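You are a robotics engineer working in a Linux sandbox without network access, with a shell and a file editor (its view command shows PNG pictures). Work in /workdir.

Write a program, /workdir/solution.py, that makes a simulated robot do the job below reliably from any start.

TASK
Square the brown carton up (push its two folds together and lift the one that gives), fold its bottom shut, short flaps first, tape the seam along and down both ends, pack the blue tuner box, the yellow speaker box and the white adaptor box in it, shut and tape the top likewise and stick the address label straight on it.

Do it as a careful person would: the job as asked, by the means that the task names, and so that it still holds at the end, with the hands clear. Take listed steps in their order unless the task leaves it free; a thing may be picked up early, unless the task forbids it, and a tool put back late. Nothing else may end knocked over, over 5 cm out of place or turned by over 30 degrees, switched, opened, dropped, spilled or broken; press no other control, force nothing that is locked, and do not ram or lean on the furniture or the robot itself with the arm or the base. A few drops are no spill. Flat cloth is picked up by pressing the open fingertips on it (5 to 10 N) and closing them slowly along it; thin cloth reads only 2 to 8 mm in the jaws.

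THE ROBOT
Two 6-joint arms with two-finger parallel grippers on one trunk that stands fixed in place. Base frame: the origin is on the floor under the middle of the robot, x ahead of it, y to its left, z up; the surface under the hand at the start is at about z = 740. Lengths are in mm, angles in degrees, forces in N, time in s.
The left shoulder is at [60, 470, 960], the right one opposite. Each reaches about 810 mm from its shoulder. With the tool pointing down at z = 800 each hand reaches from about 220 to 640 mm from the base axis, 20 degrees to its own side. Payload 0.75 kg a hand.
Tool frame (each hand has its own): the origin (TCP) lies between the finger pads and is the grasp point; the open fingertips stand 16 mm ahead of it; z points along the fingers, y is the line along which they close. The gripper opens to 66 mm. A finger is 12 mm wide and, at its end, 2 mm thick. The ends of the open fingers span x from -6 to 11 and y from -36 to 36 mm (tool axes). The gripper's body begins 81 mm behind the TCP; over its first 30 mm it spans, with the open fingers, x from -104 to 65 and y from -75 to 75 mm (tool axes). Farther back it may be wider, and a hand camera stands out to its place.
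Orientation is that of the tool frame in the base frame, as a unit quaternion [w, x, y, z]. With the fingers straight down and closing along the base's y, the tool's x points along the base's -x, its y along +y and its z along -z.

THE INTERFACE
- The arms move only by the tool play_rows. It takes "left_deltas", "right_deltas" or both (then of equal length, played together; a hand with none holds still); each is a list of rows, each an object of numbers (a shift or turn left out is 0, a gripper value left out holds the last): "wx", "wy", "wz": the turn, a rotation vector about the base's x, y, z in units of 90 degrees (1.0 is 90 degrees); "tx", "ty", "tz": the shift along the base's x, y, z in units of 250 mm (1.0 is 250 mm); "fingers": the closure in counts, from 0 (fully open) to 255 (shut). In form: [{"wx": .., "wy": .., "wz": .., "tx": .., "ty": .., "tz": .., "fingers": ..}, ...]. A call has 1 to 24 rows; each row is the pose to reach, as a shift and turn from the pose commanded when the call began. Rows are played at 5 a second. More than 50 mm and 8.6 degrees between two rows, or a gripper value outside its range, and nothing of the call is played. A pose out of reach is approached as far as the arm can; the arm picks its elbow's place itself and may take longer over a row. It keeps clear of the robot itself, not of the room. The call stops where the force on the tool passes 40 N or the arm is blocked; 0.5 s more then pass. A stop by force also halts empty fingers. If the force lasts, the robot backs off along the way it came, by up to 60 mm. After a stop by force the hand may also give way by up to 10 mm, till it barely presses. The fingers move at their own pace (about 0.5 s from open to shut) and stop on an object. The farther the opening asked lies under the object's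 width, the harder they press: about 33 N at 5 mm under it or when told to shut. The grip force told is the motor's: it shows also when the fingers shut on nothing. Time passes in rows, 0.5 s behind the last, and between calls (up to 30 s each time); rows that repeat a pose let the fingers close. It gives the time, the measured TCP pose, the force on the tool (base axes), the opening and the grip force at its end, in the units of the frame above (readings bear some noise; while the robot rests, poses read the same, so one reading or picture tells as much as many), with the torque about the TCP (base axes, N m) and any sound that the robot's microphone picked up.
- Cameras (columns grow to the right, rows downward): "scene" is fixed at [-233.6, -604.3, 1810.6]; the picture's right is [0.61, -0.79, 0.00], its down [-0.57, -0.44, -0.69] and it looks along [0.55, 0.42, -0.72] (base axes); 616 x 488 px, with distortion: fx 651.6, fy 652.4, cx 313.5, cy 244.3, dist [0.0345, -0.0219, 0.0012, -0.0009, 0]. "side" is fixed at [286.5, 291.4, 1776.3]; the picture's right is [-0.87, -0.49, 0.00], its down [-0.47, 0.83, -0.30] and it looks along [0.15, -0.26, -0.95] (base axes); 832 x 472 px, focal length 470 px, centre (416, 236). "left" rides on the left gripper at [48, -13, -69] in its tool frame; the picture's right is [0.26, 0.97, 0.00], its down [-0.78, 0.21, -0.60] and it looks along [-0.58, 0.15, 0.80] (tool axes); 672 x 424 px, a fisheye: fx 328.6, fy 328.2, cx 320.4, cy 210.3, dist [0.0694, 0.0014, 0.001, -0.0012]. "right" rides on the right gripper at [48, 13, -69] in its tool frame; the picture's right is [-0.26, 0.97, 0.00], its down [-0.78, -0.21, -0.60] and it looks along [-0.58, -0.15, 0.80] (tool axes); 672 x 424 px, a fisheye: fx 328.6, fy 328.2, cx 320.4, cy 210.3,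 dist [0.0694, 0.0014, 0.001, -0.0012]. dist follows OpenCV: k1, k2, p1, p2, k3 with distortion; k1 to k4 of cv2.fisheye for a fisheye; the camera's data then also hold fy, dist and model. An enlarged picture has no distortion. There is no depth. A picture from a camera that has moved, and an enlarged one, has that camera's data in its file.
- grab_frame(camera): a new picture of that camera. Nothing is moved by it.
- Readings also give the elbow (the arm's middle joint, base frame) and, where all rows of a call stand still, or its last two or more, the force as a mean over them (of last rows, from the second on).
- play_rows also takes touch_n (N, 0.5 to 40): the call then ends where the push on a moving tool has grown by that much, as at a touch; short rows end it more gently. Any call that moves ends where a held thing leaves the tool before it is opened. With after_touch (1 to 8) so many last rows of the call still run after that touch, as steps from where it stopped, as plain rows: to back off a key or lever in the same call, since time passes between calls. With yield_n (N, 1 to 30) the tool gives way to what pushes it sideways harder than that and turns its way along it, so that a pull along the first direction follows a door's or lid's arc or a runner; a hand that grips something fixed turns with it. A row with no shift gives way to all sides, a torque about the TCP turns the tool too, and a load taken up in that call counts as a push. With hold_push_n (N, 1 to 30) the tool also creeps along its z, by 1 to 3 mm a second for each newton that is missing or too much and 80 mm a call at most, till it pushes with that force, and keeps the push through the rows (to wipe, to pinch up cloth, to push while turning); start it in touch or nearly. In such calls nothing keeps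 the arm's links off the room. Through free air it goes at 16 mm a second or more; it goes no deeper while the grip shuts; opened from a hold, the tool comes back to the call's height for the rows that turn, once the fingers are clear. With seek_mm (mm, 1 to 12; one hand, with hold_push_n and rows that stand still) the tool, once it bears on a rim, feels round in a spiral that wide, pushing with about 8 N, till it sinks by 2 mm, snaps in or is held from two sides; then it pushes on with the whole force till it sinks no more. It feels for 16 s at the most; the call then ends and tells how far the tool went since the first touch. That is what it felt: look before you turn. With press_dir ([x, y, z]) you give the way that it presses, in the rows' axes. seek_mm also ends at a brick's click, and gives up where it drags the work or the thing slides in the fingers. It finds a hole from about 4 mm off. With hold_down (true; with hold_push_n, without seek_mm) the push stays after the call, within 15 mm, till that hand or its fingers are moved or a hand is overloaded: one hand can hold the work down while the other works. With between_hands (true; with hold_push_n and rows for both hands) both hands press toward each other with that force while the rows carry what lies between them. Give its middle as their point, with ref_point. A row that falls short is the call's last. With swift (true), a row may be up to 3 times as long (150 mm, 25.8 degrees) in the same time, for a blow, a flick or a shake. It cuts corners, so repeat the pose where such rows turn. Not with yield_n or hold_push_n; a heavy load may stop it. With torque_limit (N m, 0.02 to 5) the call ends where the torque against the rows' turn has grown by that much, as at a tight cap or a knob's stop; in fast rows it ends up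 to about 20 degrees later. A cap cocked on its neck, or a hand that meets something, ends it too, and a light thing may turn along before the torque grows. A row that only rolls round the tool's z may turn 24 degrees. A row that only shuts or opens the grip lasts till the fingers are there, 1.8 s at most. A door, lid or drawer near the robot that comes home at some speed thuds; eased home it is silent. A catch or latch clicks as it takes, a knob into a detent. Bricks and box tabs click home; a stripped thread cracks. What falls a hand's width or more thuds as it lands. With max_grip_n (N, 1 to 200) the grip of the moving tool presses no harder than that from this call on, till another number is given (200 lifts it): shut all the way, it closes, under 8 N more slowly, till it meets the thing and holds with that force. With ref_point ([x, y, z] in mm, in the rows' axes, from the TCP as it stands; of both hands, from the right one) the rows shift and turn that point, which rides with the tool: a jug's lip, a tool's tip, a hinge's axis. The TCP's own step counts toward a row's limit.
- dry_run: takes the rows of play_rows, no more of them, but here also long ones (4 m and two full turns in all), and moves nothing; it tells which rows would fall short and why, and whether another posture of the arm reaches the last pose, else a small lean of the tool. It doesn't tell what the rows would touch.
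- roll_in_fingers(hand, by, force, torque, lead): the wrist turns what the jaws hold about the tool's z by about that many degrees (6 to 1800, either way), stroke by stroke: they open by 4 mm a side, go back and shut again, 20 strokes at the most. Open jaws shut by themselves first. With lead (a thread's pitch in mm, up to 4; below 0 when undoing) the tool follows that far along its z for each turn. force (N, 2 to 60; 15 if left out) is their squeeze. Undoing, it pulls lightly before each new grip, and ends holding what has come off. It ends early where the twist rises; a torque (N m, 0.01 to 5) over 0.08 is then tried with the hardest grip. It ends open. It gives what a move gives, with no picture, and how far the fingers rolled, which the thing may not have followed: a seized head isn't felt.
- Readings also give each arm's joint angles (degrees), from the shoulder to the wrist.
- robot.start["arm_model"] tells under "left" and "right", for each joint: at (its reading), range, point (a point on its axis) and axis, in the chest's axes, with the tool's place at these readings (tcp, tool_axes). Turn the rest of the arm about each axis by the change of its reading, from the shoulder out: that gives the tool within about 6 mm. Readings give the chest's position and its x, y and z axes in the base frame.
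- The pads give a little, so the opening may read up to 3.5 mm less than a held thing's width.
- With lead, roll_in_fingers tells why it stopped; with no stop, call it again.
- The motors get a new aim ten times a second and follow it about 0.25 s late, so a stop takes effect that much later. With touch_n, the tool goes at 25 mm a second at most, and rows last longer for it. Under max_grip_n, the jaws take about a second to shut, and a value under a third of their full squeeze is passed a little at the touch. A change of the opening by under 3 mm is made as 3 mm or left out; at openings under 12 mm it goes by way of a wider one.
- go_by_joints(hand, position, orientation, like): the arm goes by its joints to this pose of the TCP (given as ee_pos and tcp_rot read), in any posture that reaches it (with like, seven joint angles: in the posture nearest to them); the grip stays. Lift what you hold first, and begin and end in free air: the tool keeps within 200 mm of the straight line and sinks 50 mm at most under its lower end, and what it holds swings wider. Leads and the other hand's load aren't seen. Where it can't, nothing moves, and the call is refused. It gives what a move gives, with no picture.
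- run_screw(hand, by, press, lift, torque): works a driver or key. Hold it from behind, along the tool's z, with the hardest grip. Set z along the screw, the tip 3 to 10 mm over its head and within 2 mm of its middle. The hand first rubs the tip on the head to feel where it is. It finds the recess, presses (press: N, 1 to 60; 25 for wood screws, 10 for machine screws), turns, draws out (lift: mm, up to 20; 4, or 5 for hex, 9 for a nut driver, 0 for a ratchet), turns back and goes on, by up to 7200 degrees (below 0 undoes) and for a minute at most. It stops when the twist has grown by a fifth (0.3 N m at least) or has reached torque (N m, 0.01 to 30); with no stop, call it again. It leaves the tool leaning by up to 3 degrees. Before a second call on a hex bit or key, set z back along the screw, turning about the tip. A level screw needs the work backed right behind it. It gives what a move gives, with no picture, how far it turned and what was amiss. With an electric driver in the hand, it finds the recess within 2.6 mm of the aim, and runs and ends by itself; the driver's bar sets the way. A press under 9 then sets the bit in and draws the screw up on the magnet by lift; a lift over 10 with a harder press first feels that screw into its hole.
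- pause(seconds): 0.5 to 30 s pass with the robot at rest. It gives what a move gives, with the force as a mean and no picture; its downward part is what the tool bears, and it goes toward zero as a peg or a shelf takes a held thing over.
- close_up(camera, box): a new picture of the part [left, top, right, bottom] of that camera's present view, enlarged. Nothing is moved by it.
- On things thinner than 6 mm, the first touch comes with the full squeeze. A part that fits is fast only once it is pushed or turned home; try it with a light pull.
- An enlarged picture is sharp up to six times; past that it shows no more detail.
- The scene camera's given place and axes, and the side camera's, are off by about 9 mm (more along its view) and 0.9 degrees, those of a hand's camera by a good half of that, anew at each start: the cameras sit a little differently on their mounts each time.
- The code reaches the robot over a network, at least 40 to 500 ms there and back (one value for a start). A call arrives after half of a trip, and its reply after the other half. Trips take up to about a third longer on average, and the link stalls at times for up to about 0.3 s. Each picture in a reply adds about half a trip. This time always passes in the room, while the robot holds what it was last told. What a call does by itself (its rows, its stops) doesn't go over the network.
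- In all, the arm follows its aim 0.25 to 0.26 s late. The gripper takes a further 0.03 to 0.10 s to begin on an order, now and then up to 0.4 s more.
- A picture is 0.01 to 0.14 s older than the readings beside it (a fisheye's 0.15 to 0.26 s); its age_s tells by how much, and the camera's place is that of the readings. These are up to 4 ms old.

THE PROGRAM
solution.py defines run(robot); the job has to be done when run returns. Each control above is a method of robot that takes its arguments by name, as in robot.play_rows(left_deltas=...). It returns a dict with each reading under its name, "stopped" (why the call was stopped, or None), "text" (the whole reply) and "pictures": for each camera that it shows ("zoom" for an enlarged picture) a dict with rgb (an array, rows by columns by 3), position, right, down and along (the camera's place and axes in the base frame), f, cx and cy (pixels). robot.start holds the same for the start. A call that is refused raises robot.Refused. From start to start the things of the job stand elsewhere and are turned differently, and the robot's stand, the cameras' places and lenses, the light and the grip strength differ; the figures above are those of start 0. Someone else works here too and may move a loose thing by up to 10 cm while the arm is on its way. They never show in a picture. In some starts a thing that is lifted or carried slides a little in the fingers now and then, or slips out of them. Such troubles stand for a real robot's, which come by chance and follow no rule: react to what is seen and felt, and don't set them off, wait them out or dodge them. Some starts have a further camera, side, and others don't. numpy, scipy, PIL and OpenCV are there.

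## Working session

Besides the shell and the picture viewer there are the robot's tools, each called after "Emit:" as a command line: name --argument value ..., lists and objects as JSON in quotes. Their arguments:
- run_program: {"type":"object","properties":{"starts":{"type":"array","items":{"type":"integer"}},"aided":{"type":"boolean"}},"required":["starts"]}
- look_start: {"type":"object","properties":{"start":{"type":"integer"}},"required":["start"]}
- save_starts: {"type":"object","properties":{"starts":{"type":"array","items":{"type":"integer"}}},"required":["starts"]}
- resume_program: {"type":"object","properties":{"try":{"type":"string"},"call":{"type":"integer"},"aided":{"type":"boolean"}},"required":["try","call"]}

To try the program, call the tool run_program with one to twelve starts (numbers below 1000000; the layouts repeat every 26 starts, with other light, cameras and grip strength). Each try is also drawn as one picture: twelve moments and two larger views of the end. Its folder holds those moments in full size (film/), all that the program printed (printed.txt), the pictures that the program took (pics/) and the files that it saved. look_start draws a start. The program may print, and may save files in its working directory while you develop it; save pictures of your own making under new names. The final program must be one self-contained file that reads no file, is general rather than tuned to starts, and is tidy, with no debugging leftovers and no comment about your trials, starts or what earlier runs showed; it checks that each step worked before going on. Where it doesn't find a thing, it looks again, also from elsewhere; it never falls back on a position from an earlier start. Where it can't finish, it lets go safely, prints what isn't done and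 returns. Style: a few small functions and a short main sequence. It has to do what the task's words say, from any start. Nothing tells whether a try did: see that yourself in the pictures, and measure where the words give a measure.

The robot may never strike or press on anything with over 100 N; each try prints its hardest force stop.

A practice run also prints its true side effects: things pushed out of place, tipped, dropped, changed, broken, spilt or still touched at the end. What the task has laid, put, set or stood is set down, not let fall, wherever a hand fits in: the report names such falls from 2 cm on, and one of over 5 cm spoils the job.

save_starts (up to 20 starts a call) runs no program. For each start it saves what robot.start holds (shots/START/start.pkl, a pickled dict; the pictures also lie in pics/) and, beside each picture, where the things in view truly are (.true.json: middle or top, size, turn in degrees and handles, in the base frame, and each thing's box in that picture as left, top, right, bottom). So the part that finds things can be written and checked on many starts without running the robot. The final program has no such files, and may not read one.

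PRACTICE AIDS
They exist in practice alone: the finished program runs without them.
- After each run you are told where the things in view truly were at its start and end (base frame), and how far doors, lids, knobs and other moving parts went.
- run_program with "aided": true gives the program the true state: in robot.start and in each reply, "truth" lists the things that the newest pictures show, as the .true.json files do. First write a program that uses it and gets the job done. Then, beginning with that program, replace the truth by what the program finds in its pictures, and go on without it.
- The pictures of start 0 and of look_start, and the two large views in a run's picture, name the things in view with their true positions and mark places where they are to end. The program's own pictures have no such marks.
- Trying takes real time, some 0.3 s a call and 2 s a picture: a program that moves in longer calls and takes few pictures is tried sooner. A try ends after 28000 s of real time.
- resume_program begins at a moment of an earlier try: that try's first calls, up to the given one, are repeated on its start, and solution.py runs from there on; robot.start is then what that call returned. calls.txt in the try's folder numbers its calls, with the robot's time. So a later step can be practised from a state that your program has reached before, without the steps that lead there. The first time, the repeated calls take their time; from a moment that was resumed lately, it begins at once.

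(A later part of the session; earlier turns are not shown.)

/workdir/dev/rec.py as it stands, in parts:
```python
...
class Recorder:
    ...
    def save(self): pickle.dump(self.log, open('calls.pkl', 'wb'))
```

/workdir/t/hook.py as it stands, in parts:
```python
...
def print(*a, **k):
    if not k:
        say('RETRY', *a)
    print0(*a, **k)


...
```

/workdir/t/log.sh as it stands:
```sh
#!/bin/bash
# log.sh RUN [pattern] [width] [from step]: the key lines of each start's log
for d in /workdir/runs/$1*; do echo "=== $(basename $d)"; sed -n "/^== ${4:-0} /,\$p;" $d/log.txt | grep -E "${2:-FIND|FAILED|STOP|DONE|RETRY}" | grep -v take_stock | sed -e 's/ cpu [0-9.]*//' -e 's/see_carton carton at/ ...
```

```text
truly, at the start (base frame, mm): blue tuner box middle [570.0, 303.0, 768.0], turned -82.0 degrees; brown carton inside top [409.0, -7.0, 830.0], turned -78.0 degrees; yellow speaker box middle [475.0, 296.0, 766.0], turned -86.0 degrees; white adaptor box middle [376.0, 289.0, 772.0], turned -89.0 degrees; address label middle [545.0, -349.0, 823.0], turned -93.0 degrees; brown carton back bottom flap middle [395.0, -184.0, 754.0], turned to -0.0 degrees (shut 90.0, open 0.0); brown carton left bottom flap middle [357.0, 17.0, 750.0], turned to 0.1 degrees (shut 90.0, open 0.0); brown carton right bottom flap middle [406.0, -218.0, 748.0], turned to 0.4 degrees (shut 90.0, open 0.0); brown carton front bottom flap middle [360.0, -18.0, 743.0], turned to -0.1 degrees (shut 90.0, open 0.0); brown carton left wall middle [445.0, 36.0, 749.0], turned to 2.0 degrees (shut 90.0, open 0.0); brown carton back wall middle [487.0, -165.0, 754.0], turned to 178.0 degrees (shut 90.0, open 0.0); brown carton right wall middle [494.0, -200.0, 747.0], turned to 2.0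 degrees (shut 90.0, open 0.0); order board middle [465.0, 296.0, 744.0], turned -86.0 degrees; brown carton left top flap middle [533.0, 54.0, 749.0], turned to 0.1 degrees (shut 90.0, open 0.0); brown carton back top flap middle [579.0, -146.0, 753.0], turned to 0.0 degrees (shut 90.0, open 0.0); brown carton front top flap middle [544.0, 20.0, 743.0], turned to 0.2 degrees (shut 90.0, open 0.0)
truly, at the end (base frame, mm): brown carton middle [443.0, 52.0, 792.0], turned -32.0 degrees; blue tuner box middle [354.0, 8.0, 767.0], turned 59.0 degrees; brown carton inside top [397.0, -21.0, 748.0], turned -32.0 degrees; yellow speaker box middle [344.0, 14.0, 805.0], turned 57.0 degrees; white adaptor box middle [405.0, -30.0, 767.0], turned -120.0 degrees; address label middle [364.0, -58.0, 845.0], turned 60.0 degrees; brown carton left top flap middle [334.0, 21.0, 839.0], turned to 89.9 degrees (shut 90.0, open 0.0); brown carton front top flap middle [420.0, 16.0, 843.0], turned to 90.2 degrees (shut 90.0, open 0.0); brown carton back top flap middle [379.0, -61.0, 843.0], turned to 90.2 degrees (shut 90.0, open 0.0); brown carton left wall middle [296.0, 42.0, 792.0], turned to 87.8 degrees (shut 90.0, open 0.0); brown carton back wall middle [356.0, -98.0, 792.0], turned to 92.2 degrees (shut 90.0, open 0.0); brown carton right top flap middle [465.0, -66.0, 837.0], turned to 93.0 degrees (shut 90.0, open 0.0); brown carton left bottom flap middle [334.0, 21.0, 745.0], turned to 89.7 degrees (shut 90.0, open 0.0)
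truly, parts that move: brown carton back bottom flap turns from 90 (shut) to 0 (open) degrees: -0 at the start, -10.8 to 90.4 on the way, 90 at the end; brown carton left bottom flap turns from 90 (shut) to 0 (open) degrees: 0.1 at the start, 0 to 163.7 on the way, 89.7 at the end; brown carton right bottom flap turns from 90 (shut) to 0 (open) degrees: 0.4 at the start, 0.4 to 165.1 on the way, 90.9 at the end; brown carton front bottom flap turns from 90 (shut) to 0 (open) degrees: -0.1 at the start, -2.6 to 90.4 on the way, 90 at the end; brown carton left wall turns from 90 (shut) to 0 (open) degrees: 2 at the start, 2 to 135 on the way, 87.8 at the end; brown carton back wall turns from 90 (shut) to 0 (open) degrees: 178 at the start, 45 to 178 on the way, 92.2 at the end; brown carton right wall turns from 90 (shut) to 0 (open) degrees: 2 at the start, 2 to 135 on the way, 87.8 at the end; brown carton left top flap turns from 90 (shut) to 0 (open) degrees: 0.1 at the start, -1.3 to 100.9 on the way, 89.9 at the end

start 56: the program ran to its end; ended at 1370 s after 586 calls; force stops 0; side effects: none; picture: runs/082_start56/film.png
truly, at the start (base frame, mm): brown carton middle [458.0, -10.0, 743.0], turned -92.0 degrees; blue tuner box middle [468.0, 311.0, 768.0], turned 90.0 degrees; brown carton inside top [413.0, -7.0, 829.0], turned -92.0 degrees; yellow speaker box middle [563.0, 305.0, 766.0], turned 86.0 degrees; white adaptor box middle [663.0, 298.0, 772.0], turned 83.0 degrees; address label middle [537.0, -365.0, 823.0], turned -90.0 degrees; brown carton front bottom flap middle [364.0, -6.0, 742.0], turned to -0.1 degrees (shut 90.0, open 0.0); order board middle [573.0, 304.0, 744.0], turned 86.0 degrees; brown carton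 back bottom flap middle [357.0, -176.0, 753.0], turned to 0.0 degrees (shut 90.0, open 0.0); brown carton left bottom flap middle [369.0, 29.0, 749.0], turned to 0.1 degrees (shut 90.0, open 0.0); brown carton right bottom flap middle [360.0, -211.0, 747.0], turned to -0.0 degrees (shut 90.0, open 0.0); brown carton left wall middle [459.0, 25.0, 749.0], turned to 2.0 degrees (shut 90.0, open 0.0); brown carton back wall middle [451.0, -179.0, 753.0], turned to 178.0 degrees (shut 90.0, open 0.0); brown carton right wall middle [449.0, -215.0, 747.0], turned to 2.0 degrees (shut 90.0, open 0.0); brown carton left top flap middle [549.0, 22.0, 749.0], turned to 0.1 degrees (shut 90.0, open 0.0); brown carton front top flap middle [551.0, -13.0, 742.0], turned to -0.1 degrees (shut 90.0, open 0.0)
truly, at the end (base frame, mm): brown carton middle [451.0, 42.0, 792.0], turned -34.0 degrees; blue tuner box middle [361.0, 1.0, 767.0], turned 57.0 degrees; brown carton inside top [403.0, -30.0, 748.0], turned -34.0 degrees; white adaptor box middle [416.0, -40.0, 769.0], turned -123.0 degrees; address label middle [368.0, -71.0, 845.0], turned 59.0 degrees; brown carton left top flap middle [341.0, 13.0, 839.0], turned to 89.9 degrees (shut 90.0, open 0.0); brown carton front top flap middle [427.0, 6.0, 843.0], turned to 90.2 degrees (shut 90.0, open 0.0); brown carton back top flap middle [384.0, -70.0, 843.0], turned to 90.2 degrees (shut 90.0, open 0.0); brown carton left wall middle [304.0, 35.0, 792.0], turned to 87.8 degrees (shut 90.0, open 0.0); brown carton right top flap middle [470.0, -77.0, 839.0], turned to 89.9 degrees (shut 90.0, open 0.0); brown carton back wall middle [360.0, -106.0, 792.0], turned to 92.2 degrees (shut 90.0, open 0.0); brown carton left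 bottom flap middle [341.0, 13.0, 745.0], turned to 89.7 degrees (shut 90.0, open 0.0); brown carton front bottom flap middle [427.0, 6.0, 742.0], turned to 90.0 degrees (shut 90.0, open 0.0)
truly, parts that move: brown carton front bottom flap turns from 90 (shut) to 0 (open) degrees: -0.1 at the start, -2.7 to 90.4 on the way, 90 at the end; brown carton back bottom flap turns from 90 (shut) to 0 (open) degrees: 0 at the start, -10.4 to 90.5 on the way, 90 at the end; brown carton left bottom flap turns from 90 (shut) to 0 (open) degrees: 0.1 at the start, -0.5 to 164.4 on the way, 89.7 at the end; brown carton right bottom flap turns from 90 (shut) to 0 (open) degrees: -0 at the start, -0 to 166 on the way, 89.7 at the end; brown carton left wall turns from 90 (shut) to 0 (open) degrees: 2 at the start, 2 to 135 on the way, 87.8 at the end; brown carton back wall turns from 90 (shut) to 0 (open) degrees: 178 at the start, 45 to 178 on the way, 92.2 at the end; brown carton right wall turns from 90 (shut) to 0 (open) degrees: 2 at the start, 2 to 135 on the way, 87.8 at the end; brown carton left top flap turns from 90 (shut) to 0 (open) degrees: 0.1 at the start, -1.1 to 97.3 on the way, 89.9 at the end

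start 57: the program ran to its end; ended at 1387 s after 577 calls; force stops 0; side effects: none; picture: runs/082_start57/film.png
truly, at the start (base frame, mm): blue tuner box middle [480.0, 423.0, 768.0], turned 4.0 degrees; brown carton inside top [428.0, -32.0, 829.0], turned -101.0 degrees; yellow speaker box middle [482.0, 328.0, 766.0], turned 1.0 degrees; white adaptor box middle [483.0, 228.0, 772.0], turned -2.0 degrees; address label middle [597.0, -410.0, 823.0], turned -90.0 degrees; red tape gun middle [516.0, -537.0, 777.0], turned 0.0 degrees; blue lead plug middle [603.0, -758.0, 752.0], turned -4.0 degrees; grey lead plug middle [633.0, -703.0, 752.0], turned -2.0 degrees; packing board middle [527.0, -465.0, 744.0], turned -90.0 degrees; brown carton left bottom flap middle [390.0, 11.0, 749.0], turned to 0.1 degrees (shut 90.0, open 0.0); white lead plug middle [646.0, -643.0, 752.0], turned 0.0 degrees; brown carton front bottom flap middle [380.0, -23.0, 742.0], turned to 0.1 degrees (shut 90.0, open 0.0); brown carton left wall middle [478.0, -7.0, 749.0], turned to 2.0 degrees (shut 90.0, open 0.0); order board middle [482.0, 318.0, 744.0], turned 1.0 degrees; label feeder middle [623.0, -410.0, 785.0], turned -90.0 degrees; grey lead middle [740.0, -703.0, 751.0]
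truly, at the end (base frame, mm): brown carton middle [445.0, 30.0, 792.0], turned -35.0 degrees; blue tuner box middle [352.0, -12.0, 767.0], turned 58.0 degrees; brown carton inside top [396.0, -41.0, 748.0], turned -35.0 degrees; yellow speaker box middle [344.0, -6.0, 805.0], turned 52.0 degrees; white adaptor box middle [404.0, -49.0, 767.0], turned 57.0 degrees; address label middle [365.0, -79.0, 845.0], turned 55.0 degrees; brown carton left top flap middle [334.0, 3.0, 839.0], turned to 89.9 degrees (shut 90.0, open 0.0); brown carton front top flap middle [420.0, -5.0, 843.0], turned to 90.2 degrees (shut 90.0, open 0.0); brown carton back top flap middle [376.0, -81.0, 843.0], turned to 90.2 degrees (shut 90.0, open 0.0); brown carton left wall middle [298.0, 26.0, 792.0], turned to 87.8 degrees (shut 90.0, open 0.0); brown carton back wall middle [352.0, -116.0, 792.0], turned to 92.2 degrees (shut 90.0, open 0.0); brown carton right top flap middle [462.0, -89.0, 839.0], turned to 89.9 degrees (shut 90.0, open 0.0); brown carton left bottom flap middle [334.0, 3.0, 745.0], turned to 89.7 degrees (shut 90.0, open 0.0)
truly, parts that move: brown carton left bottom flap turns from 90 (shut) to 0 (open) degrees: 0.1 at the start, -0.3 to 163 on the way, 89.7 at the end; brown carton front bottom flap turns from 90 (shut) to 0 (open) degrees: 0.1 at the start, -2.5 to 90.4 on the way, 90 at the end; brown carton left wall turns from 90 (shut) to 0 (open) degrees: 2 at the start, 2 to 135 on the way, 87.8 at the end; brown carton right bottom flap turns from 90 (shut) to 0 (open) degrees: -0 at the start, -0 to 165.9 on the way, 89.7 at the end; brown carton back bottom flap turns from 90 (shut) to 0 (open) degrees: 0 at the start, -8.4 to 90.4 on the way, 90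 at the end; brown carton right wall turns from 90 (shut) to 0 (open) degrees: 2 at the start, 2 to 135 on the way, 87.8 at the end; brown carton back wall turns from 90 (shut) to 0 (open) degrees: 178 at the start, 45 to 178 on the way, 92.2 at the end; brown carton right top flap turns from 90 (shut) to 0 (open) degrees: 0.4 at the start, 0.4 to 162.1 on the way, 89.9 at the end

start 58: the program ran to its end; ended at 1273 s after 573 calls; force stops 0; side effects: none; picture: runs/082_start58/film.png
truly, at the start (base frame, mm): brown carton middle [454.0, 100.0, 743.0], turned -85.0 degrees; blue tuner box middle [653.0, 377.0, 768.0], turned -87.0 degrees; brown carton inside top [410.0, 97.0, 829.0], turned -85.0 degrees; yellow speaker box middle [558.0, 377.0, 766.0], turned -90.0 degrees; white adaptor box middle [458.0, 378.0, 772.0], turned -93.0 degrees; address label middle [528.0, -251.0, 823.0], turned -89.0 degrees; brown carton back bottom flap middle [377.0, -78.0, 754.0], turned to 0.0 degrees (shut 90.0, open 0.0); brown carton front bottom flap middle [361.0, 92.0, 743.0], turned to -0.0 degrees (shut 90.0, open 0.0); brown carton back wall middle [470.0, -69.0, 753.0], turned to 178.0 degrees (shut 90.0, open 0.0); brown carton left bottom flap middle [361.0, 127.0, 749.0], turned to 0.1 degrees (shut 90.0, open 0.0); brown carton left wall middle [451.0, 135.0, 749.0], turned to 2.0 degrees (shut 90.0, open 0.0); brown carton back top flap middle [564.0, -60.0, 753.0], turned to 0.0 degrees (shut 90.0, open 0.0); brown carton front top flap middle [548.0, 109.0, 742.0], turned to 0.1 degrees (shut 90.0, open 0.0); brown carton left top flap middle [540.0, 144.0, 749.0], turned to 0.1 degrees (shut 90.0, open 0.0); label feeder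 middle [554.0, -250.0, 785.0], turned -89.0 degrees; packing board middle [459.0, -308.0, 744.0], turned -89.0 degrees
truly, at the end (base frame, mm): brown carton middle [453.0, 42.0, 792.0], turned -34.0 degrees; blue tuner box middle [363.0, -3.0, 767.0], turned 58.0 degrees; brown carton inside top [404.0, -30.0, 748.0], turned -34.0 degrees; yellow speaker box middle [352.0, 7.0, 805.0], turned -124.0 degrees; white adaptor box middle [414.0, -38.0, 767.0], turned -121.0 degrees; address label middle [376.0, -69.0, 845.0], turned 57.0 degrees; brown carton left top flap middle [342.0, 13.0, 839.0], turned to 89.9 degrees (shut 90.0, open 0.0); brown carton front top flap middle [429.0, 6.0, 843.0], turned to 90.2 degrees (shut 90.0, open 0.0); brown carton back top flap middle [386.0, -70.0, 843.0], turned to 90.2 degrees (shut 90.0, open 0.0); brown carton left wall middle [306.0, 35.0, 792.0], turned to 87.7 degrees (shut 90.0, open 0.0); brown carton back wall middle [362.0, -106.0, 792.0], turned to 92.3 degrees (shut 90.0, open 0.0); brown carton right top flap middle [472.0, -77.0, 837.0], turned to 93.0 degrees (shut 90.0, open 0.0); brown carton left bottom flap middle [342.0, 13.0, 745.0], turned to 89.7 degrees (shut 90.0, open 0.0)
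truly, parts that move: brown carton back bottom flap turns from 90 (shut) to 0 (open) degrees: 0 at the start, -10.7 to 90.3 on the way, 90 at the end; brown carton front bottom flap turns from 90 (shut) to 0 (open) degrees: -0 at the start, -2.8 to 90.3 on the way, 90 at the end; brown carton back wall turns from 90 (shut) to 0 (open) degrees: 178 at the start, 45 to 178 on the way, 92.3 at the end; brown carton left bottom flap turns from 90 (shut) to 0 (open) degrees: 0.1 at the start, 0.1 to 164.7 on the way, 89.7 at the end; brown carton left wall turns from 90 (shut) to 0 (open) degrees: 2 at the start, 2 to 135 on the way, 87.7 at the end; brown carton back top flap turns from 90 (shut) to 0 (open) degrees: 0 at the start, -1.5 to 90.4 on the way, 90.2 at the end; brown carton front top flap turns from 90 (shut) to 0 (open) degrees: 0.1 at the start, -1.4 to 90.3 on the way, 90.2 at the end; brown carton left top flap turns from 90 (shut) to 0 (open) degrees: 0.1 at the start, -1 to 101.2 on the way, 89.9 at the end

start 59: the program ran to its end; ended at 1342 s after 569 calls; force stops 0; side effects: none; picture: runs/082_start59/film.png
truly, at the start (base frame, mm): brown carton middle [391.0, 70.0, 742.0], turned -90.0 degrees; blue tuner box middle [547.0, 319.0, 768.0], turned -86.0 degrees; brown carton inside top [346.0, 70.0, 829.0], turned -90.0 degrees; yellow speaker box middle [452.0, 318.0, 766.0], turned -89.0 degrees; white adaptor box middle [352.0, 317.0, 772.0], turned -92.0 degrees; address label middle [514.0, -353.0, 823.0], turned -95.0 degrees; brown carton back wall middle [392.0, -100.0, 752.0], turned to 178.0 degrees (shut 90.0, open 0.0); brown carton back bottom flap middle [298.0, -100.0, 752.0], turned to 0.1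 degrees (shut 90.0, open 0.0); order board middle [442.0, 318.0, 744.0], turned -89.0 degrees; brown carton back top flap middle [485.0, -99.0, 752.0], turned to 0.1 degrees (shut 90.0, open 0.0); brown carton front bottom flap middle [297.0, 70.0, 742.0], turned to -0.0 degrees (shut 90.0, open 0.0); brown carton left wall middle [390.0, 105.0, 749.0], turned to 2.0 degrees (shut 90.0, open 0.0); brown carton left bottom flap middle [300.0, 105.0, 749.0], turned to 0.1 degrees (shut 90.0, open 0.0); brown carton front top flap middle [484.0, 71.0, 742.0], turned to -0.0 degrees (shut 90.0, open 0.0); brown carton left top flap middle [480.0, 106.0, 749.0], turned to 0.1 degrees (shut 90.0, open 0.0); label feeder middle [539.0, -356.0, 785.0], turned -95.0 degrees
truly, at the end (base frame, mm): brown carton middle [448.0, 46.0, 792.0], turned -34.0 degrees; blue tuner box middle [357.0, 0.0, 767.0], turned 55.0 degrees; brown carton inside top [400.0, -27.0, 748.0], turned -34.0 degrees; yellow speaker box middle [349.0, 6.0, 805.0], turned 54.0 degrees; white adaptor box middle [411.0, -35.0, 769.0], turned -124.0 degrees; address label middle [372.0, -67.0, 845.0], turned 58.0 degrees; brown carton left top flap middle [338.0, 16.0, 839.0], turned to 89.9 degrees (shut 90.0, open 0.0); brown carton front top flap middle [424.0, 10.0, 843.0], turned to 90.2 degrees (shut 90.0, open 0.0); brown carton back top flap middle [381.0, -67.0, 843.0], turned to 90.2 degrees (shut 90.0, open 0.0); brown carton left wall middle [301.0, 39.0, 792.0], turned to 87.8 degrees (shut 90.0, open 0.0); brown carton back wall middle [357.0, -102.0, 792.0], turned to 92.2 degrees (shut 90.0, open 0.0); brown carton right top flap middle [468.0, -73.0, 837.0], turned to 92.6 degrees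 (shut 90.0, open 0.0); brown carton left bottom flap middle [338.0, 16.0, 745.0], turned to 89.7 degrees (shut 90.0, open 0.0)
truly, parts that move: brown carton back wall turns from 90 (shut) to 0 (open) degrees: 178 at the start, 45 to 178 on the way, 92.2 at the end; brown carton back bottom flap turns from 90 (shut) to 0 (open) degrees: 0.1 at the start, -9.6 to 90.3 on the way, 90 at the end; brown carton back top flap turns from 90 (shut) to 0 (open) degrees: 0.1 at the start, -2.4 to 90.3 on the way, 90.2 at the end; brown carton front bottom flap turns from 90 (shut) to 0 (open) degrees: -0 at the start, -2.4 to 90.3 on the way, 90 at the end; brown carton left wall turns from 90 (shut) to 0 (open) degrees: 2 at the start, 2 to 135 on the way, 87.8 at the end; brown carton left bottom flap turns from 90 (shut) to 0 (open) degrees: 0.1 at the start, 0.1 to 163.7 on the way, 89.7 at the end; brown carton front top flap turns from 90 (shut) to 0 (open) degrees: -0 at the start, -0.6 to 90.3 on the way, 90.2 at the end; brown carton left top flap turns from 90 (shut) to 0 (open) degrees: 0.1 at the start, -1.2 to 97.6 on the way, 89.9 at the end

start 60: the program ran to its end; ended at 1349 s after 575 calls; force stops 0; side effects: none; picture: runs/082_start60/film.png
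truly, at the start (base frame, mm): brown carton middle [419.0, 97.0, 743.0], turned -96.0 degrees; blue tuner box middle [414.0, 551.0, 768.0], turned 14.0 degrees; brown carton inside top [374.0, 103.0, 830.0], turned -96.0 degrees; yellow speaker box middle [431.0, 458.0, 766.0], turned 11.0 degrees; white adaptor box middle [449.0, 359.0, 772.0], turned 8.0 degrees; address label middle [558.0, -256.0, 823.0], turned -98.0 degrees; brown carton back bottom flap middle [308.0, -62.0, 754.0], turned to 0.0 degrees (shut 90.0, open 0.0); brown carton back wall middle [402.0, -71.0, 754.0], turned to 178.0 degrees (shut 90.0, open 0.0); brown carton right bottom flap middle [309.0, -97.0, 748.0], turned to -0.0 degrees (shut 90.0, open 0.0); brown carton right wall middle [398.0, -107.0, 748.0], turned to 2.0 degrees (shut 90.0, open 0.0); brown carton front bottom flap middle [325.0, 107.0, 743.0], turned to -0.1 degrees (shut 90.0, open 0.0); brown carton left bottom flap middle [333.0, 141.0, 749.0], turned to 0.1 degrees (shut 90.0, open 0.0); brown carton back top flap middle [495.0, -81.0, 754.0], turned to 0.0 degrees (shut 90.0, open 0.0); brown carton left wall middle [422.0, 132.0, 749.0], turned to 2.0 degrees (shut 90.0, open 0.0); brown carton right top flap middle [488.0, -115.0, 748.0], turned to 0.0 degrees (shut 90.0, open 0.0); brown carton front top flap middle [512.0, 88.0, 743.0], turned to 0.1 degrees (shut 90.0, open 0.0)
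truly, at the end (base frame, mm): brown carton middle [450.0, 60.0, 792.0], turned -34.0 degrees; blue tuner box middle [360.0, 16.0, 767.0], turned 57.0 degrees; brown carton inside top [402.0, -13.0, 748.0], turned -34.0 degrees; yellow speaker box middle [348.0, 22.0, 805.0], turned 52.0 degrees; white adaptor box middle [411.0, -21.0, 767.0], turned 59.0 degrees; address label middle [376.0, -44.0, 845.0], turned 54.0 degrees; brown carton left top flap middle [340.0, 30.0, 839.0], turned to 89.9 degrees (shut 90.0, open 0.0); brown carton front top flap middle [426.0, 24.0, 843.0], turned to 90.2 degrees (shut 90.0, open 0.0); brown carton back top flap middle [383.0, -53.0, 843.0], turned to 90.2 degrees (shut 90.0, open 0.0); brown carton left wall middle [303.0, 53.0, 792.0], turned to 87.7 degrees (shut 90.0, open 0.0); brown carton back wall middle [359.0, -89.0, 792.0], turned to 92.3 degrees (shut 90.0, open 0.0); brown carton right top flap middle [469.0, -59.0, 837.0], turned to 93.2 degrees (shut 90.0, open 0.0); brown carton left bottom flap middle [340.0, 30.0, 745.0], turned to 89.7 degrees (shut 90.0, open 0.0)
truly, parts that move: brown carton back bottom flap turns from 90 (shut) to 0 (open) degrees: 0 at the start, -10.6 to 90.4 on the way, 90 at the end; brown carton back wall turns from 90 (shut) to 0 (open) degrees: 178 at the start, 45 to 178 on the way, 92.3 at the end; brown carton right bottom flap turns from 90 (shut) to 0 (open) degrees: -0 at the start, -0.9 to 168.3 on the way, 92.9 at the end; brown carton right wall turns from 90 (shut) to 0 (open) degrees: 2 at the start, 2 to 135 on the way, 87.7 at the end; brown carton front bottom flap turns from 90 (shut) to 0 (open) degrees: -0.1 at the start, -2.5 to 90.5 on the way, 90 at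 the end; brown carton left bottom flap turns from 90 (shut) to 0 (open) degrees: 0.1 at the start, -0.2 to 166.8 on the way, 89.7 at the end; brown carton back top flap turns from 90 (shut) to 0 (open) degrees: 0 at the start, -0.7 to 90.4 on the way, 90.2 at the end; brown carton left wall turns from 90 (shut) to 0 (open) degrees: 2 at the start, 2 to 135 on the way, 87.7 at the end

start 61: the program ran to its end; ended at 1594 s after 588 calls; force stops 0; side effects: none; picture: runs/082_start61/film.png
truly, at the start (base frame, mm): brown carton middle [487.0, 82.0, 743.0], turned -104.0 degrees; blue tuner box middle [646.0, 381.0, 768.0], turned -87.0 degrees; brown carton inside top [444.0, 93.0, 830.0], turned -104.0 degrees; yellow speaker box middle [551.0, 382.0, 766.0], turned -90.0 degrees; white adaptor box middle [451.0, 383.0, 772.0], turned -94.0 degrees; address label middle [597.0, -250.0, 823.0], turned -97.0 degrees; brown carton back bottom flap middle [356.0, -61.0, 755.0], turned to 0.0 degrees (shut 90.0, open 0.0); brown carton right bottom flap middle [351.0, -96.0, 748.0], turned to -0.0 degrees (shut 90.0, open 0.0); brown carton back wall middle [447.0, -83.0, 755.0], turned to 178.0 degrees (shut 90.0, open 0.0); brown carton right wall middle [439.0, -118.0, 748.0], turned to 2.0 degrees (shut 90.0, open 0.0); brown carton front bottom flap middle [396.0, 104.0, 743.0], turned to -0.1 degrees (shut 90.0, open 0.0); brown carton left bottom flap middle [408.0, 137.0, 750.0], turned to 0.1 degrees (shut 90.0, open 0.0); order board middle [541.0, 382.0, 744.0], turned -91.0 degrees; brown carton back top flap middle [538.0, -105.0, 755.0], turned to 0.0 degrees (shut 90.0, open 0.0); brown carton left wall middle [495.0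, 116.0, 750.0], turned to 2.0 degrees (shut 90.0, open 0.0); brown carton right top flap middle [526.0, -139.0, 748.0], turned to 0.3 degrees (shut 90.0, open 0.0)
truly, at the end (base frame, mm): brown carton middle [444.0, 67.0, 792.0], turned -33.0 degrees; blue tuner box middle [357.0, 19.0, 767.0], turned 59.0 degrees; brown carton inside top [397.0, -6.0, 748.0], turned -33.0 degrees; yellow speaker box middle [348.0, 24.0, 805.0], turned -123.0 degrees; white adaptor box middle [404.0, -15.0, 767.0], turned -120.0 degrees; address label middle [376.0, -40.0, 845.0], turned 57.0 degrees; brown carton left top flap middle [335.0, 36.0, 839.0], turned to 89.9 degrees (shut 90.0, open 0.0); brown carton front top flap middle [421.0, 30.0, 843.0], turned to 90.2 degrees (shut 90.0, open 0.0); brown carton back top flap middle [379.0, -46.0, 843.0], turned to 90.2 degrees (shut 90.0, open 0.0); brown carton left wall middle [298.0, 58.0, 792.0], turned to 87.7 degrees (shut 90.0, open 0.0); brown carton back wall middle [355.0, -83.0, 792.0], turned to 92.3 degrees (shut 90.0, open 0.0); brown carton right top flap middle [465.0, -52.0, 835.0], turned to 95.5 degrees (shut 90.0, open 0.0); brown carton left bottom flap middle [335.0, 36.0, 745.0], turned to 89.7 degrees (shut 90.0, open 0.0)
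truly, parts that move: brown carton back bottom flap turns from 90 (shut) to 0 (open) degrees: 0 at the start, -9.7 to 90.5 on the way, 90 at the end; brown carton right bottom flap turns from 90 (shut) to 0 (open) degrees: -0 at the start, -0 to 167.2 on the way, 91.9 at the end; brown carton back wall turns from 90 (shut) to 0 (open) degrees: 178 at the start, 45 to 178 on the way, 92.3 at the end; brown carton right wall turns from 90 (shut) to 0 (open) degrees: 2 at the start, 2 to 135 on the way, 87.7 at the end; brown carton front bottom flap turns from 90 (shut) to 0 (open) degrees: -0.1 at the start, -2.7 to 90.4 on the way, 90 at the end; brown carton left bottom flap turns from 90 (shut) to 0 (open) degrees: 0.1 at the start, -0.2 to 166.9 on the way, 89.7 at the end; brown carton back top flap turns from 90 (shut) to 0 (open) degrees: 0 at the start, -1.8 to 90.4 on the way, 90.2 at the end; brown carton left wall turns from 90 (shut) to 0 (open) degrees: 2 at the start, 2 to 135 on the way, 87.7 at the end

start 62: the program ran to its end; ended at 1401 s after 569 calls; force stops 0; side effects: none; picture: runs/082_start62/film.png
truly, at the start (base frame, mm): blue tuner box middle [576.0, 453.0, 768.0], turned -94.0 degrees; brown carton inside top [436.0, 158.0, 829.0], turned -90.0 degrees; yellow speaker box middle [482.0, 466.0, 766.0], turned -97.0 degrees; white adaptor box middle [383.0, 479.0, 772.0], turned -100.0 degrees; address label middle [538.0, -206.0, 823.0], turned -96.0 degrees; brown carton back bottom flap middle [386.0, -12.0, 753.0], turned to 0.0 degrees (shut 90.0, open 0.0); brown carton right bottom flap middle [390.0, -47.0, 747.0], turned to 0.2 degrees (shut 90.0, open 0.0); brown carton back wall middle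 [480.0, -12.0, 753.0], turned to 178.0 degrees (shut 90.0, open 0.0); brown carton right wall middle [480.0, -47.0, 747.0], turned to 2.0 degrees (shut 90.0, open 0.0); brown carton left bottom flap middle [390.0, 193.0, 749.0], turned to 0.1 degrees (shut 90.0, open 0.0); order board middle [472.0, 467.0, 744.0], turned -97.0 degrees; brown carton left wall middle [480.0, 193.0, 749.0], turned to 2.0 degrees (shut 90.0, open 0.0); brown carton front bottom flap middle [386.0, 158.0, 743.0], turned to -0.0 degrees (shut 90.0, open 0.0); brown carton back top flap middle [574.0, -12.0, 753.0], turned to 0.0 degrees (shut 90.0, open 0.0); brown carton left top flap middle [570.0, 193.0, 749.0], turned to 0.1 degrees (shut 90.0, open 0.0); label feeder middle [564.0, -209.0, 785.0], turned -96.0 degrees
truly, at the end (base frame, mm): brown carton middle [451.0, 103.0, 792.0], turned -35.0 degrees; blue tuner box middle [357.0, 63.0, 767.0], turned -123.0 degrees; brown carton inside top [402.0, 31.0, 748.0], turned -35.0 degrees; yellow speaker box middle [347.0, 69.0, 805.0], turned -126.0 degrees; white adaptor box middle [411.0, 25.0, 767.0], turned -122.0 degrees; address label middle [376.0, -5.0, 845.0], turned 56.0 degrees; brown carton left top flap middle [341.0, 76.0, 839.0], turned to 89.9 degrees (shut 90.0, open 0.0); brown carton front top flap middle [427.0, 67.0, 843.0], turned to 90.2 degrees (shut 90.0, open 0.0); brown carton back top flap middle [383.0, -8.0, 843.0], turned to 90.2 degrees (shut 90.0, open 0.0); brown carton left wall middle [304.0, 99.0, 792.0], turned to 87.8 degrees (shut 90.0, open 0.0); brown carton back wall middle [358.0, -44.0, 792.0], turned to 92.2 degrees (shut 90.0, open 0.0); brown carton right top flap middle [469.0,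 -16.0, 839.0], turned to 89.9 degrees (shut 90.0, open 0.0); brown carton left bottom flap middle [341.0, 76.0, 745.0], turned to 89.7 degrees (shut 90.0, open 0.0)
truly, parts that move: brown carton back bottom flap turns from 90 (shut) to 0 (open) degrees: 0 at the start, -8.6 to 90.4 on the way, 90 at the end; brown carton right bottom flap turns from 90 (shut) to 0 (open) degrees: 0.2 at the start, 0.2 to 166.5 on the way, 90 at the end; brown carton back wall turns from 90 (shut) to 0 (open) degrees: 178 at the start, 45 to 178 on the way, 92.2 at the end; brown carton right wall turns from 90 (shut) to 0 (open) degrees: 2 at the start, 2 to 135 on the way, 87.8 at the end; brown carton left bottom flap turns from 90 (shut) to 0 (open) degrees: 0.1 at the start, 0.1 to 164.3 on the way, 89.7 at the end; brown carton left wall turns from 90 (shut) to 0 (open) degrees: 2 at the start, 2 to 135 on the way, 87.8 at the end; brown carton front bottom flap turns from 90 (shut) to 0 (open) degrees: -0 at the start, -2.4 to 90.4 on the way, 90 at the end; brown carton back top flap turns from 90 (shut) to 0 (open) degrees: 0 at the start, -1.9 to 90.3 on the way, 90.2 at the end

start 63: the program ran to its end; ended at 1427 s after 583 calls; force stops 0; side effects: none; picture: runs/082_start63/film.png
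truly, at the start (base frame, mm): brown carton middle [468.0, 123.0, 742.0], turned -86.0 degrees; blue tuner box middle [486.0, 402.0, 768.0], turned 94.0 degrees; brown carton inside top [424.0, 120.0, 829.0], turned -86.0 degrees; yellow speaker box middle [581.0, 404.0, 766.0], turned 91.0 degrees; white adaptor box middle [681.0, 405.0, 772.0], turned 88.0 degrees; address label middle [587.0, -265.0, 823.0], turned -90.0 degrees; brown carton back bottom flap middle [386.0, -53.0, 752.0], turned to 0.1 degrees (shut 90.0, open 0.0); brown carton right bottom flap middle [392.0, -88.0, 745.0], turned to -0.1 degrees (shut 90.0, open 0.0); brown carton back wall middle [480.0, -47.0, 752.0], turned to 178.0 degrees (shut 90.0, open 0.0); brown carton right wall middle [482.0, -82.0, 745.0], turned to 2.0 degrees (shut 90.0, open 0.0); brown carton front bottom flap middle [375.0, 116.0, 742.0], turned to -0.0 degrees (shut 90.0, open 0.0); brown carton left bottom flap middle [376.0, 151.0, 749.0], turned to 0.1 degrees (shut 90.0, open 0.0); order board middle [591.0, 404.0, 744.0], turned 91.0 degrees; brown carton back top flap middle [573.0, -41.0, 752.0], turned to 0.1 degrees (shut 90.0, open 0.0); brown carton right top flap middle [572.0, -76.0, 745.0], turned to -0.1 degrees (shut 90.0, open 0.0); brown carton left wall middle [466.0, 158.0, 749.0], turned to 2.0 degrees (shut 90.0, open 0.0)
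truly, at the end (base frame, mm): brown carton middle [445.0, 43.0, 792.0], turned -33.0 degrees; blue tuner box middle [353.0, -2.0, 767.0], turned -124.0 degrees; yellow speaker box middle [347.0, 7.0, 805.0], turned -127.0 degrees; white adaptor box middle [413.0, -39.0, 769.0], turned -122.0 degrees; address label middle [371.0, -63.0, 845.0], turned 55.0 degrees; brown carton left top flap middle [336.0, 13.0, 839.0], turned to 89.9 degrees (shut 90.0, open 0.0); brown carton front top flap middle [422.0, 7.0, 843.0], turned to 90.2 degrees (shut 90.0, open 0.0); brown carton back top flap middle [379.0, -70.0, 843.0], turned to 90.2 degrees (shut 90.0, open 0.0); brown carton left wall middle [299.0, 35.0, 792.0], turned to 87.8 degrees (shut 90.0, open 0.0); brown carton back wall middle [356.0, -106.0, 792.0], turned to 92.2 degrees (shut 90.0, open 0.0); brown carton right top flap middle [466.0, -76.0, 839.0], turned to 90.4 degrees (shut 90.0, open 0.0); brown carton left bottom flap middle [336.0, 13.0, 745.0], turned to 89.7 degrees (shut 90.0, open 0.0)
truly, parts that move: brown carton back bottom flap turns from 90 (shut) to 0 (open) degrees: 0.1 at the start, -10.3 to 90.4 on the way, 90 at the end; brown carton right bottom flap turns from 90 (shut) to 0 (open) degrees: -0.1 at the start, -0.1 to 166.4 on the way, 89.7 at the end; brown carton back wall turns from 90 (shut) to 0 (open) degrees: 178 at the start, 45 to 178 on the way, 92.2 at the end; brown carton right wall turns from 90 (shut) to 0 (open) degrees: 2 at the start, 2 to 135 on the way, 87.8 at the end; brown carton front bottom flap turns from 90 (shut) to 0 (open) degrees: -0 at the start, -2.5 to 90.4 on the way, 90 at the end; brown carton left bottom flap turns from 90 (shut) to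 0 (open) degrees: 0.1 at the start, 0.1 to 165.7 on the way, 89.7 at the end; brown carton back top flap turns from 90 (shut) to 0 (open) degrees: 0.1 at the start, -1.9 to 90.3 on the way, 90.2 at the end; brown carton right top flap turns from 90 (shut) to 0 (open) degrees: -0.1 at the start, -0.1 to 162.8 on the way, 90.4 at the end
```

```bash
cd /workdir; bash t/log.sh 082 "FAILED|DONE|RETRY" 200; for d in runs/082_*; do tail -1 $d/printed.txt; done | sort | uniq -c; ls runs/082_start52 | head -60 | tr '\n' ' '; cat dev/mont.py
```

```text
=== 082_start52
DONE t 1401
=== 082_start53
DONE t 1556
=== 082_start54
DONE t 1353
=== 082_start55
DONE t 1248
=== 082_start56
DONE t 1370
=== 082_start57
DONE t 1387
=== 082_start58
DONE t 1273
=== 082_start59
DONE t 1342
=== 082_start60
DONE t 1349
=== 082_start61
DONE t 1594
=== 082_start62
DONE t 1401
=== 082_start63
DONE t 1426
calls.txt film film.png find_031.pkl find_051.pkl find_068.pkl find_086.pkl find_104.pkl find_116.pkl find_129.pkl find_143.pkl find_157.pkl find_165.pkl find_167.pkl find_170.pkl find_249.pkl find_263.pkl find_286.pkl find_312.pkl find_318.pkl find_330.pkl find_332.pkl find_335.pkl find_342.pkl find_348.pkl find_351.pkl find_358.pkl find_364.pkl find_367.pkl find_375.pkl find_383.pkl find_395.pkl find_407.pkl find_421.pkl find_443.pkl find_448.pkl find_450.pkl find_453.pkl find_532.pkl find_536.pkl find_561.pkl find_565.pkl gun_186.pkl gun_190.pkl gun_194.pkl gun_199.pkl gun_209.pkl gun_469.pkl gun_473.pkl gun_477.pkl gun_482.pkl gun_492.pkl log.txt peek_021.jpg peek_052.jpg peek_069.jpg peek_105.jpg peek_130.jpg peek_158.jpg peek_250.jpg #!/usr/bin/env python3
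"""mont.py RUN pattern... [-c cols] [-s scale] -> /tmp/m.png"""
import sys, glob, os
from PIL import Image, ImageDraw
a=sys.argv[1:]; cols=3; sc=1.0; out='/tmp/m.png'
if '-c' in a: i=a.index('-c'); cols=int(a[i+1]); del a[i:i+2]
if '-s' in a: i=a.index('-s'); sc=float(a[i+1]); del a[i:i+2]
if '-o' in a: i=a.index('-o'); out=a[i+1]; del a[i:i+2]
run=a[0]
if run=='last': d=sorted(glob.glob('/workdir/runs/*'),key=lambda p:(int(os.path.basename(p).split('_')[0]),os.path.getmtime(p)))[-1]
else: d=sorted(glob.glob(f'/workdir/runs/{run}*'))[-1]
fs=[]
for p in a[1:]:
    fs+=sorted(f for f in (glob.glob(f'{d}/pics/{p}*') or glob.glob(f'{d}/{p}*')) if f.endswith(('.png','.jpg')) and (not os.path.basename(f).startswith('000') or p.startswith('000')))
ims=[Image.open(f).convert('RGB') for f in fs]
ims=[i.resize((int(i.size[0]*sc),int(i.size[1]*sc)),Image.LANCZOS) for i in ims]
W=max(i.size[0] for i in ims);H=max(i.size[1] for i in ims); cols=min(cols,len(ims))
o=Image.new('RGB',(W*cols,H*((len(ims)+cols-1)//cols)))
for k,(i,f) in enumerate(zip(ims,fs)):
    ImageDraw.Draw(i).text((3,3),os.path.basename(f)[:-4],fill=(0,255,0)); o.paste(i,((k%cols)*W,(k//cols)*H))
o.save(out); print(d,len(fs),o.size)
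```

```bash
cd /workdir && cat > t/ends.py <<'E'
#!/usr/bin/env python3
"""ends.py RUN idx... -> /tmp/m.png : the peek after these steps for each start of a run"""
import sys, glob, os
from PIL import Image, ImageDraw
run, idx = sys.argv[1], [int(a) for a in sys.argv[2:]]
ds = sorted(glob.glob('/workdir/runs/%s*' % run))
W, H = 320, 240
cols = 4 if len(idx) < 3 else len(idx)
cells = []
for d in ds:
    ps = sorted(glob.glob(d + '/peek_*.jpg'))
    for i in idx:
        if i < len(ps):
            im = Image.open(ps[i]).convert('RGB'); w, h = im.size
            im = im.crop((w * .18, h * .15, w * .82, h * .85)).resize((W, H), Image.LANCZOS)
        else:
            im = Image.new('RGB', (W, H))
        ImageDraw.Draw(im).text((3, 3), '%s s%d' % (os.path.basename(d), i), fill=(0, 255, 0)); cells.append(im)
o = Image.new('RGB', (W * cols, H * -(-len(cells) // cols)))
for k, im in enumerate(cells):
    o.paste(im, (k % cols * W, k // cols * H))
o.save('/tmp/m.png'); print(o.size)
E
python3 t/ends.py 082 6 14
```

```text
(1280, 1440)
```

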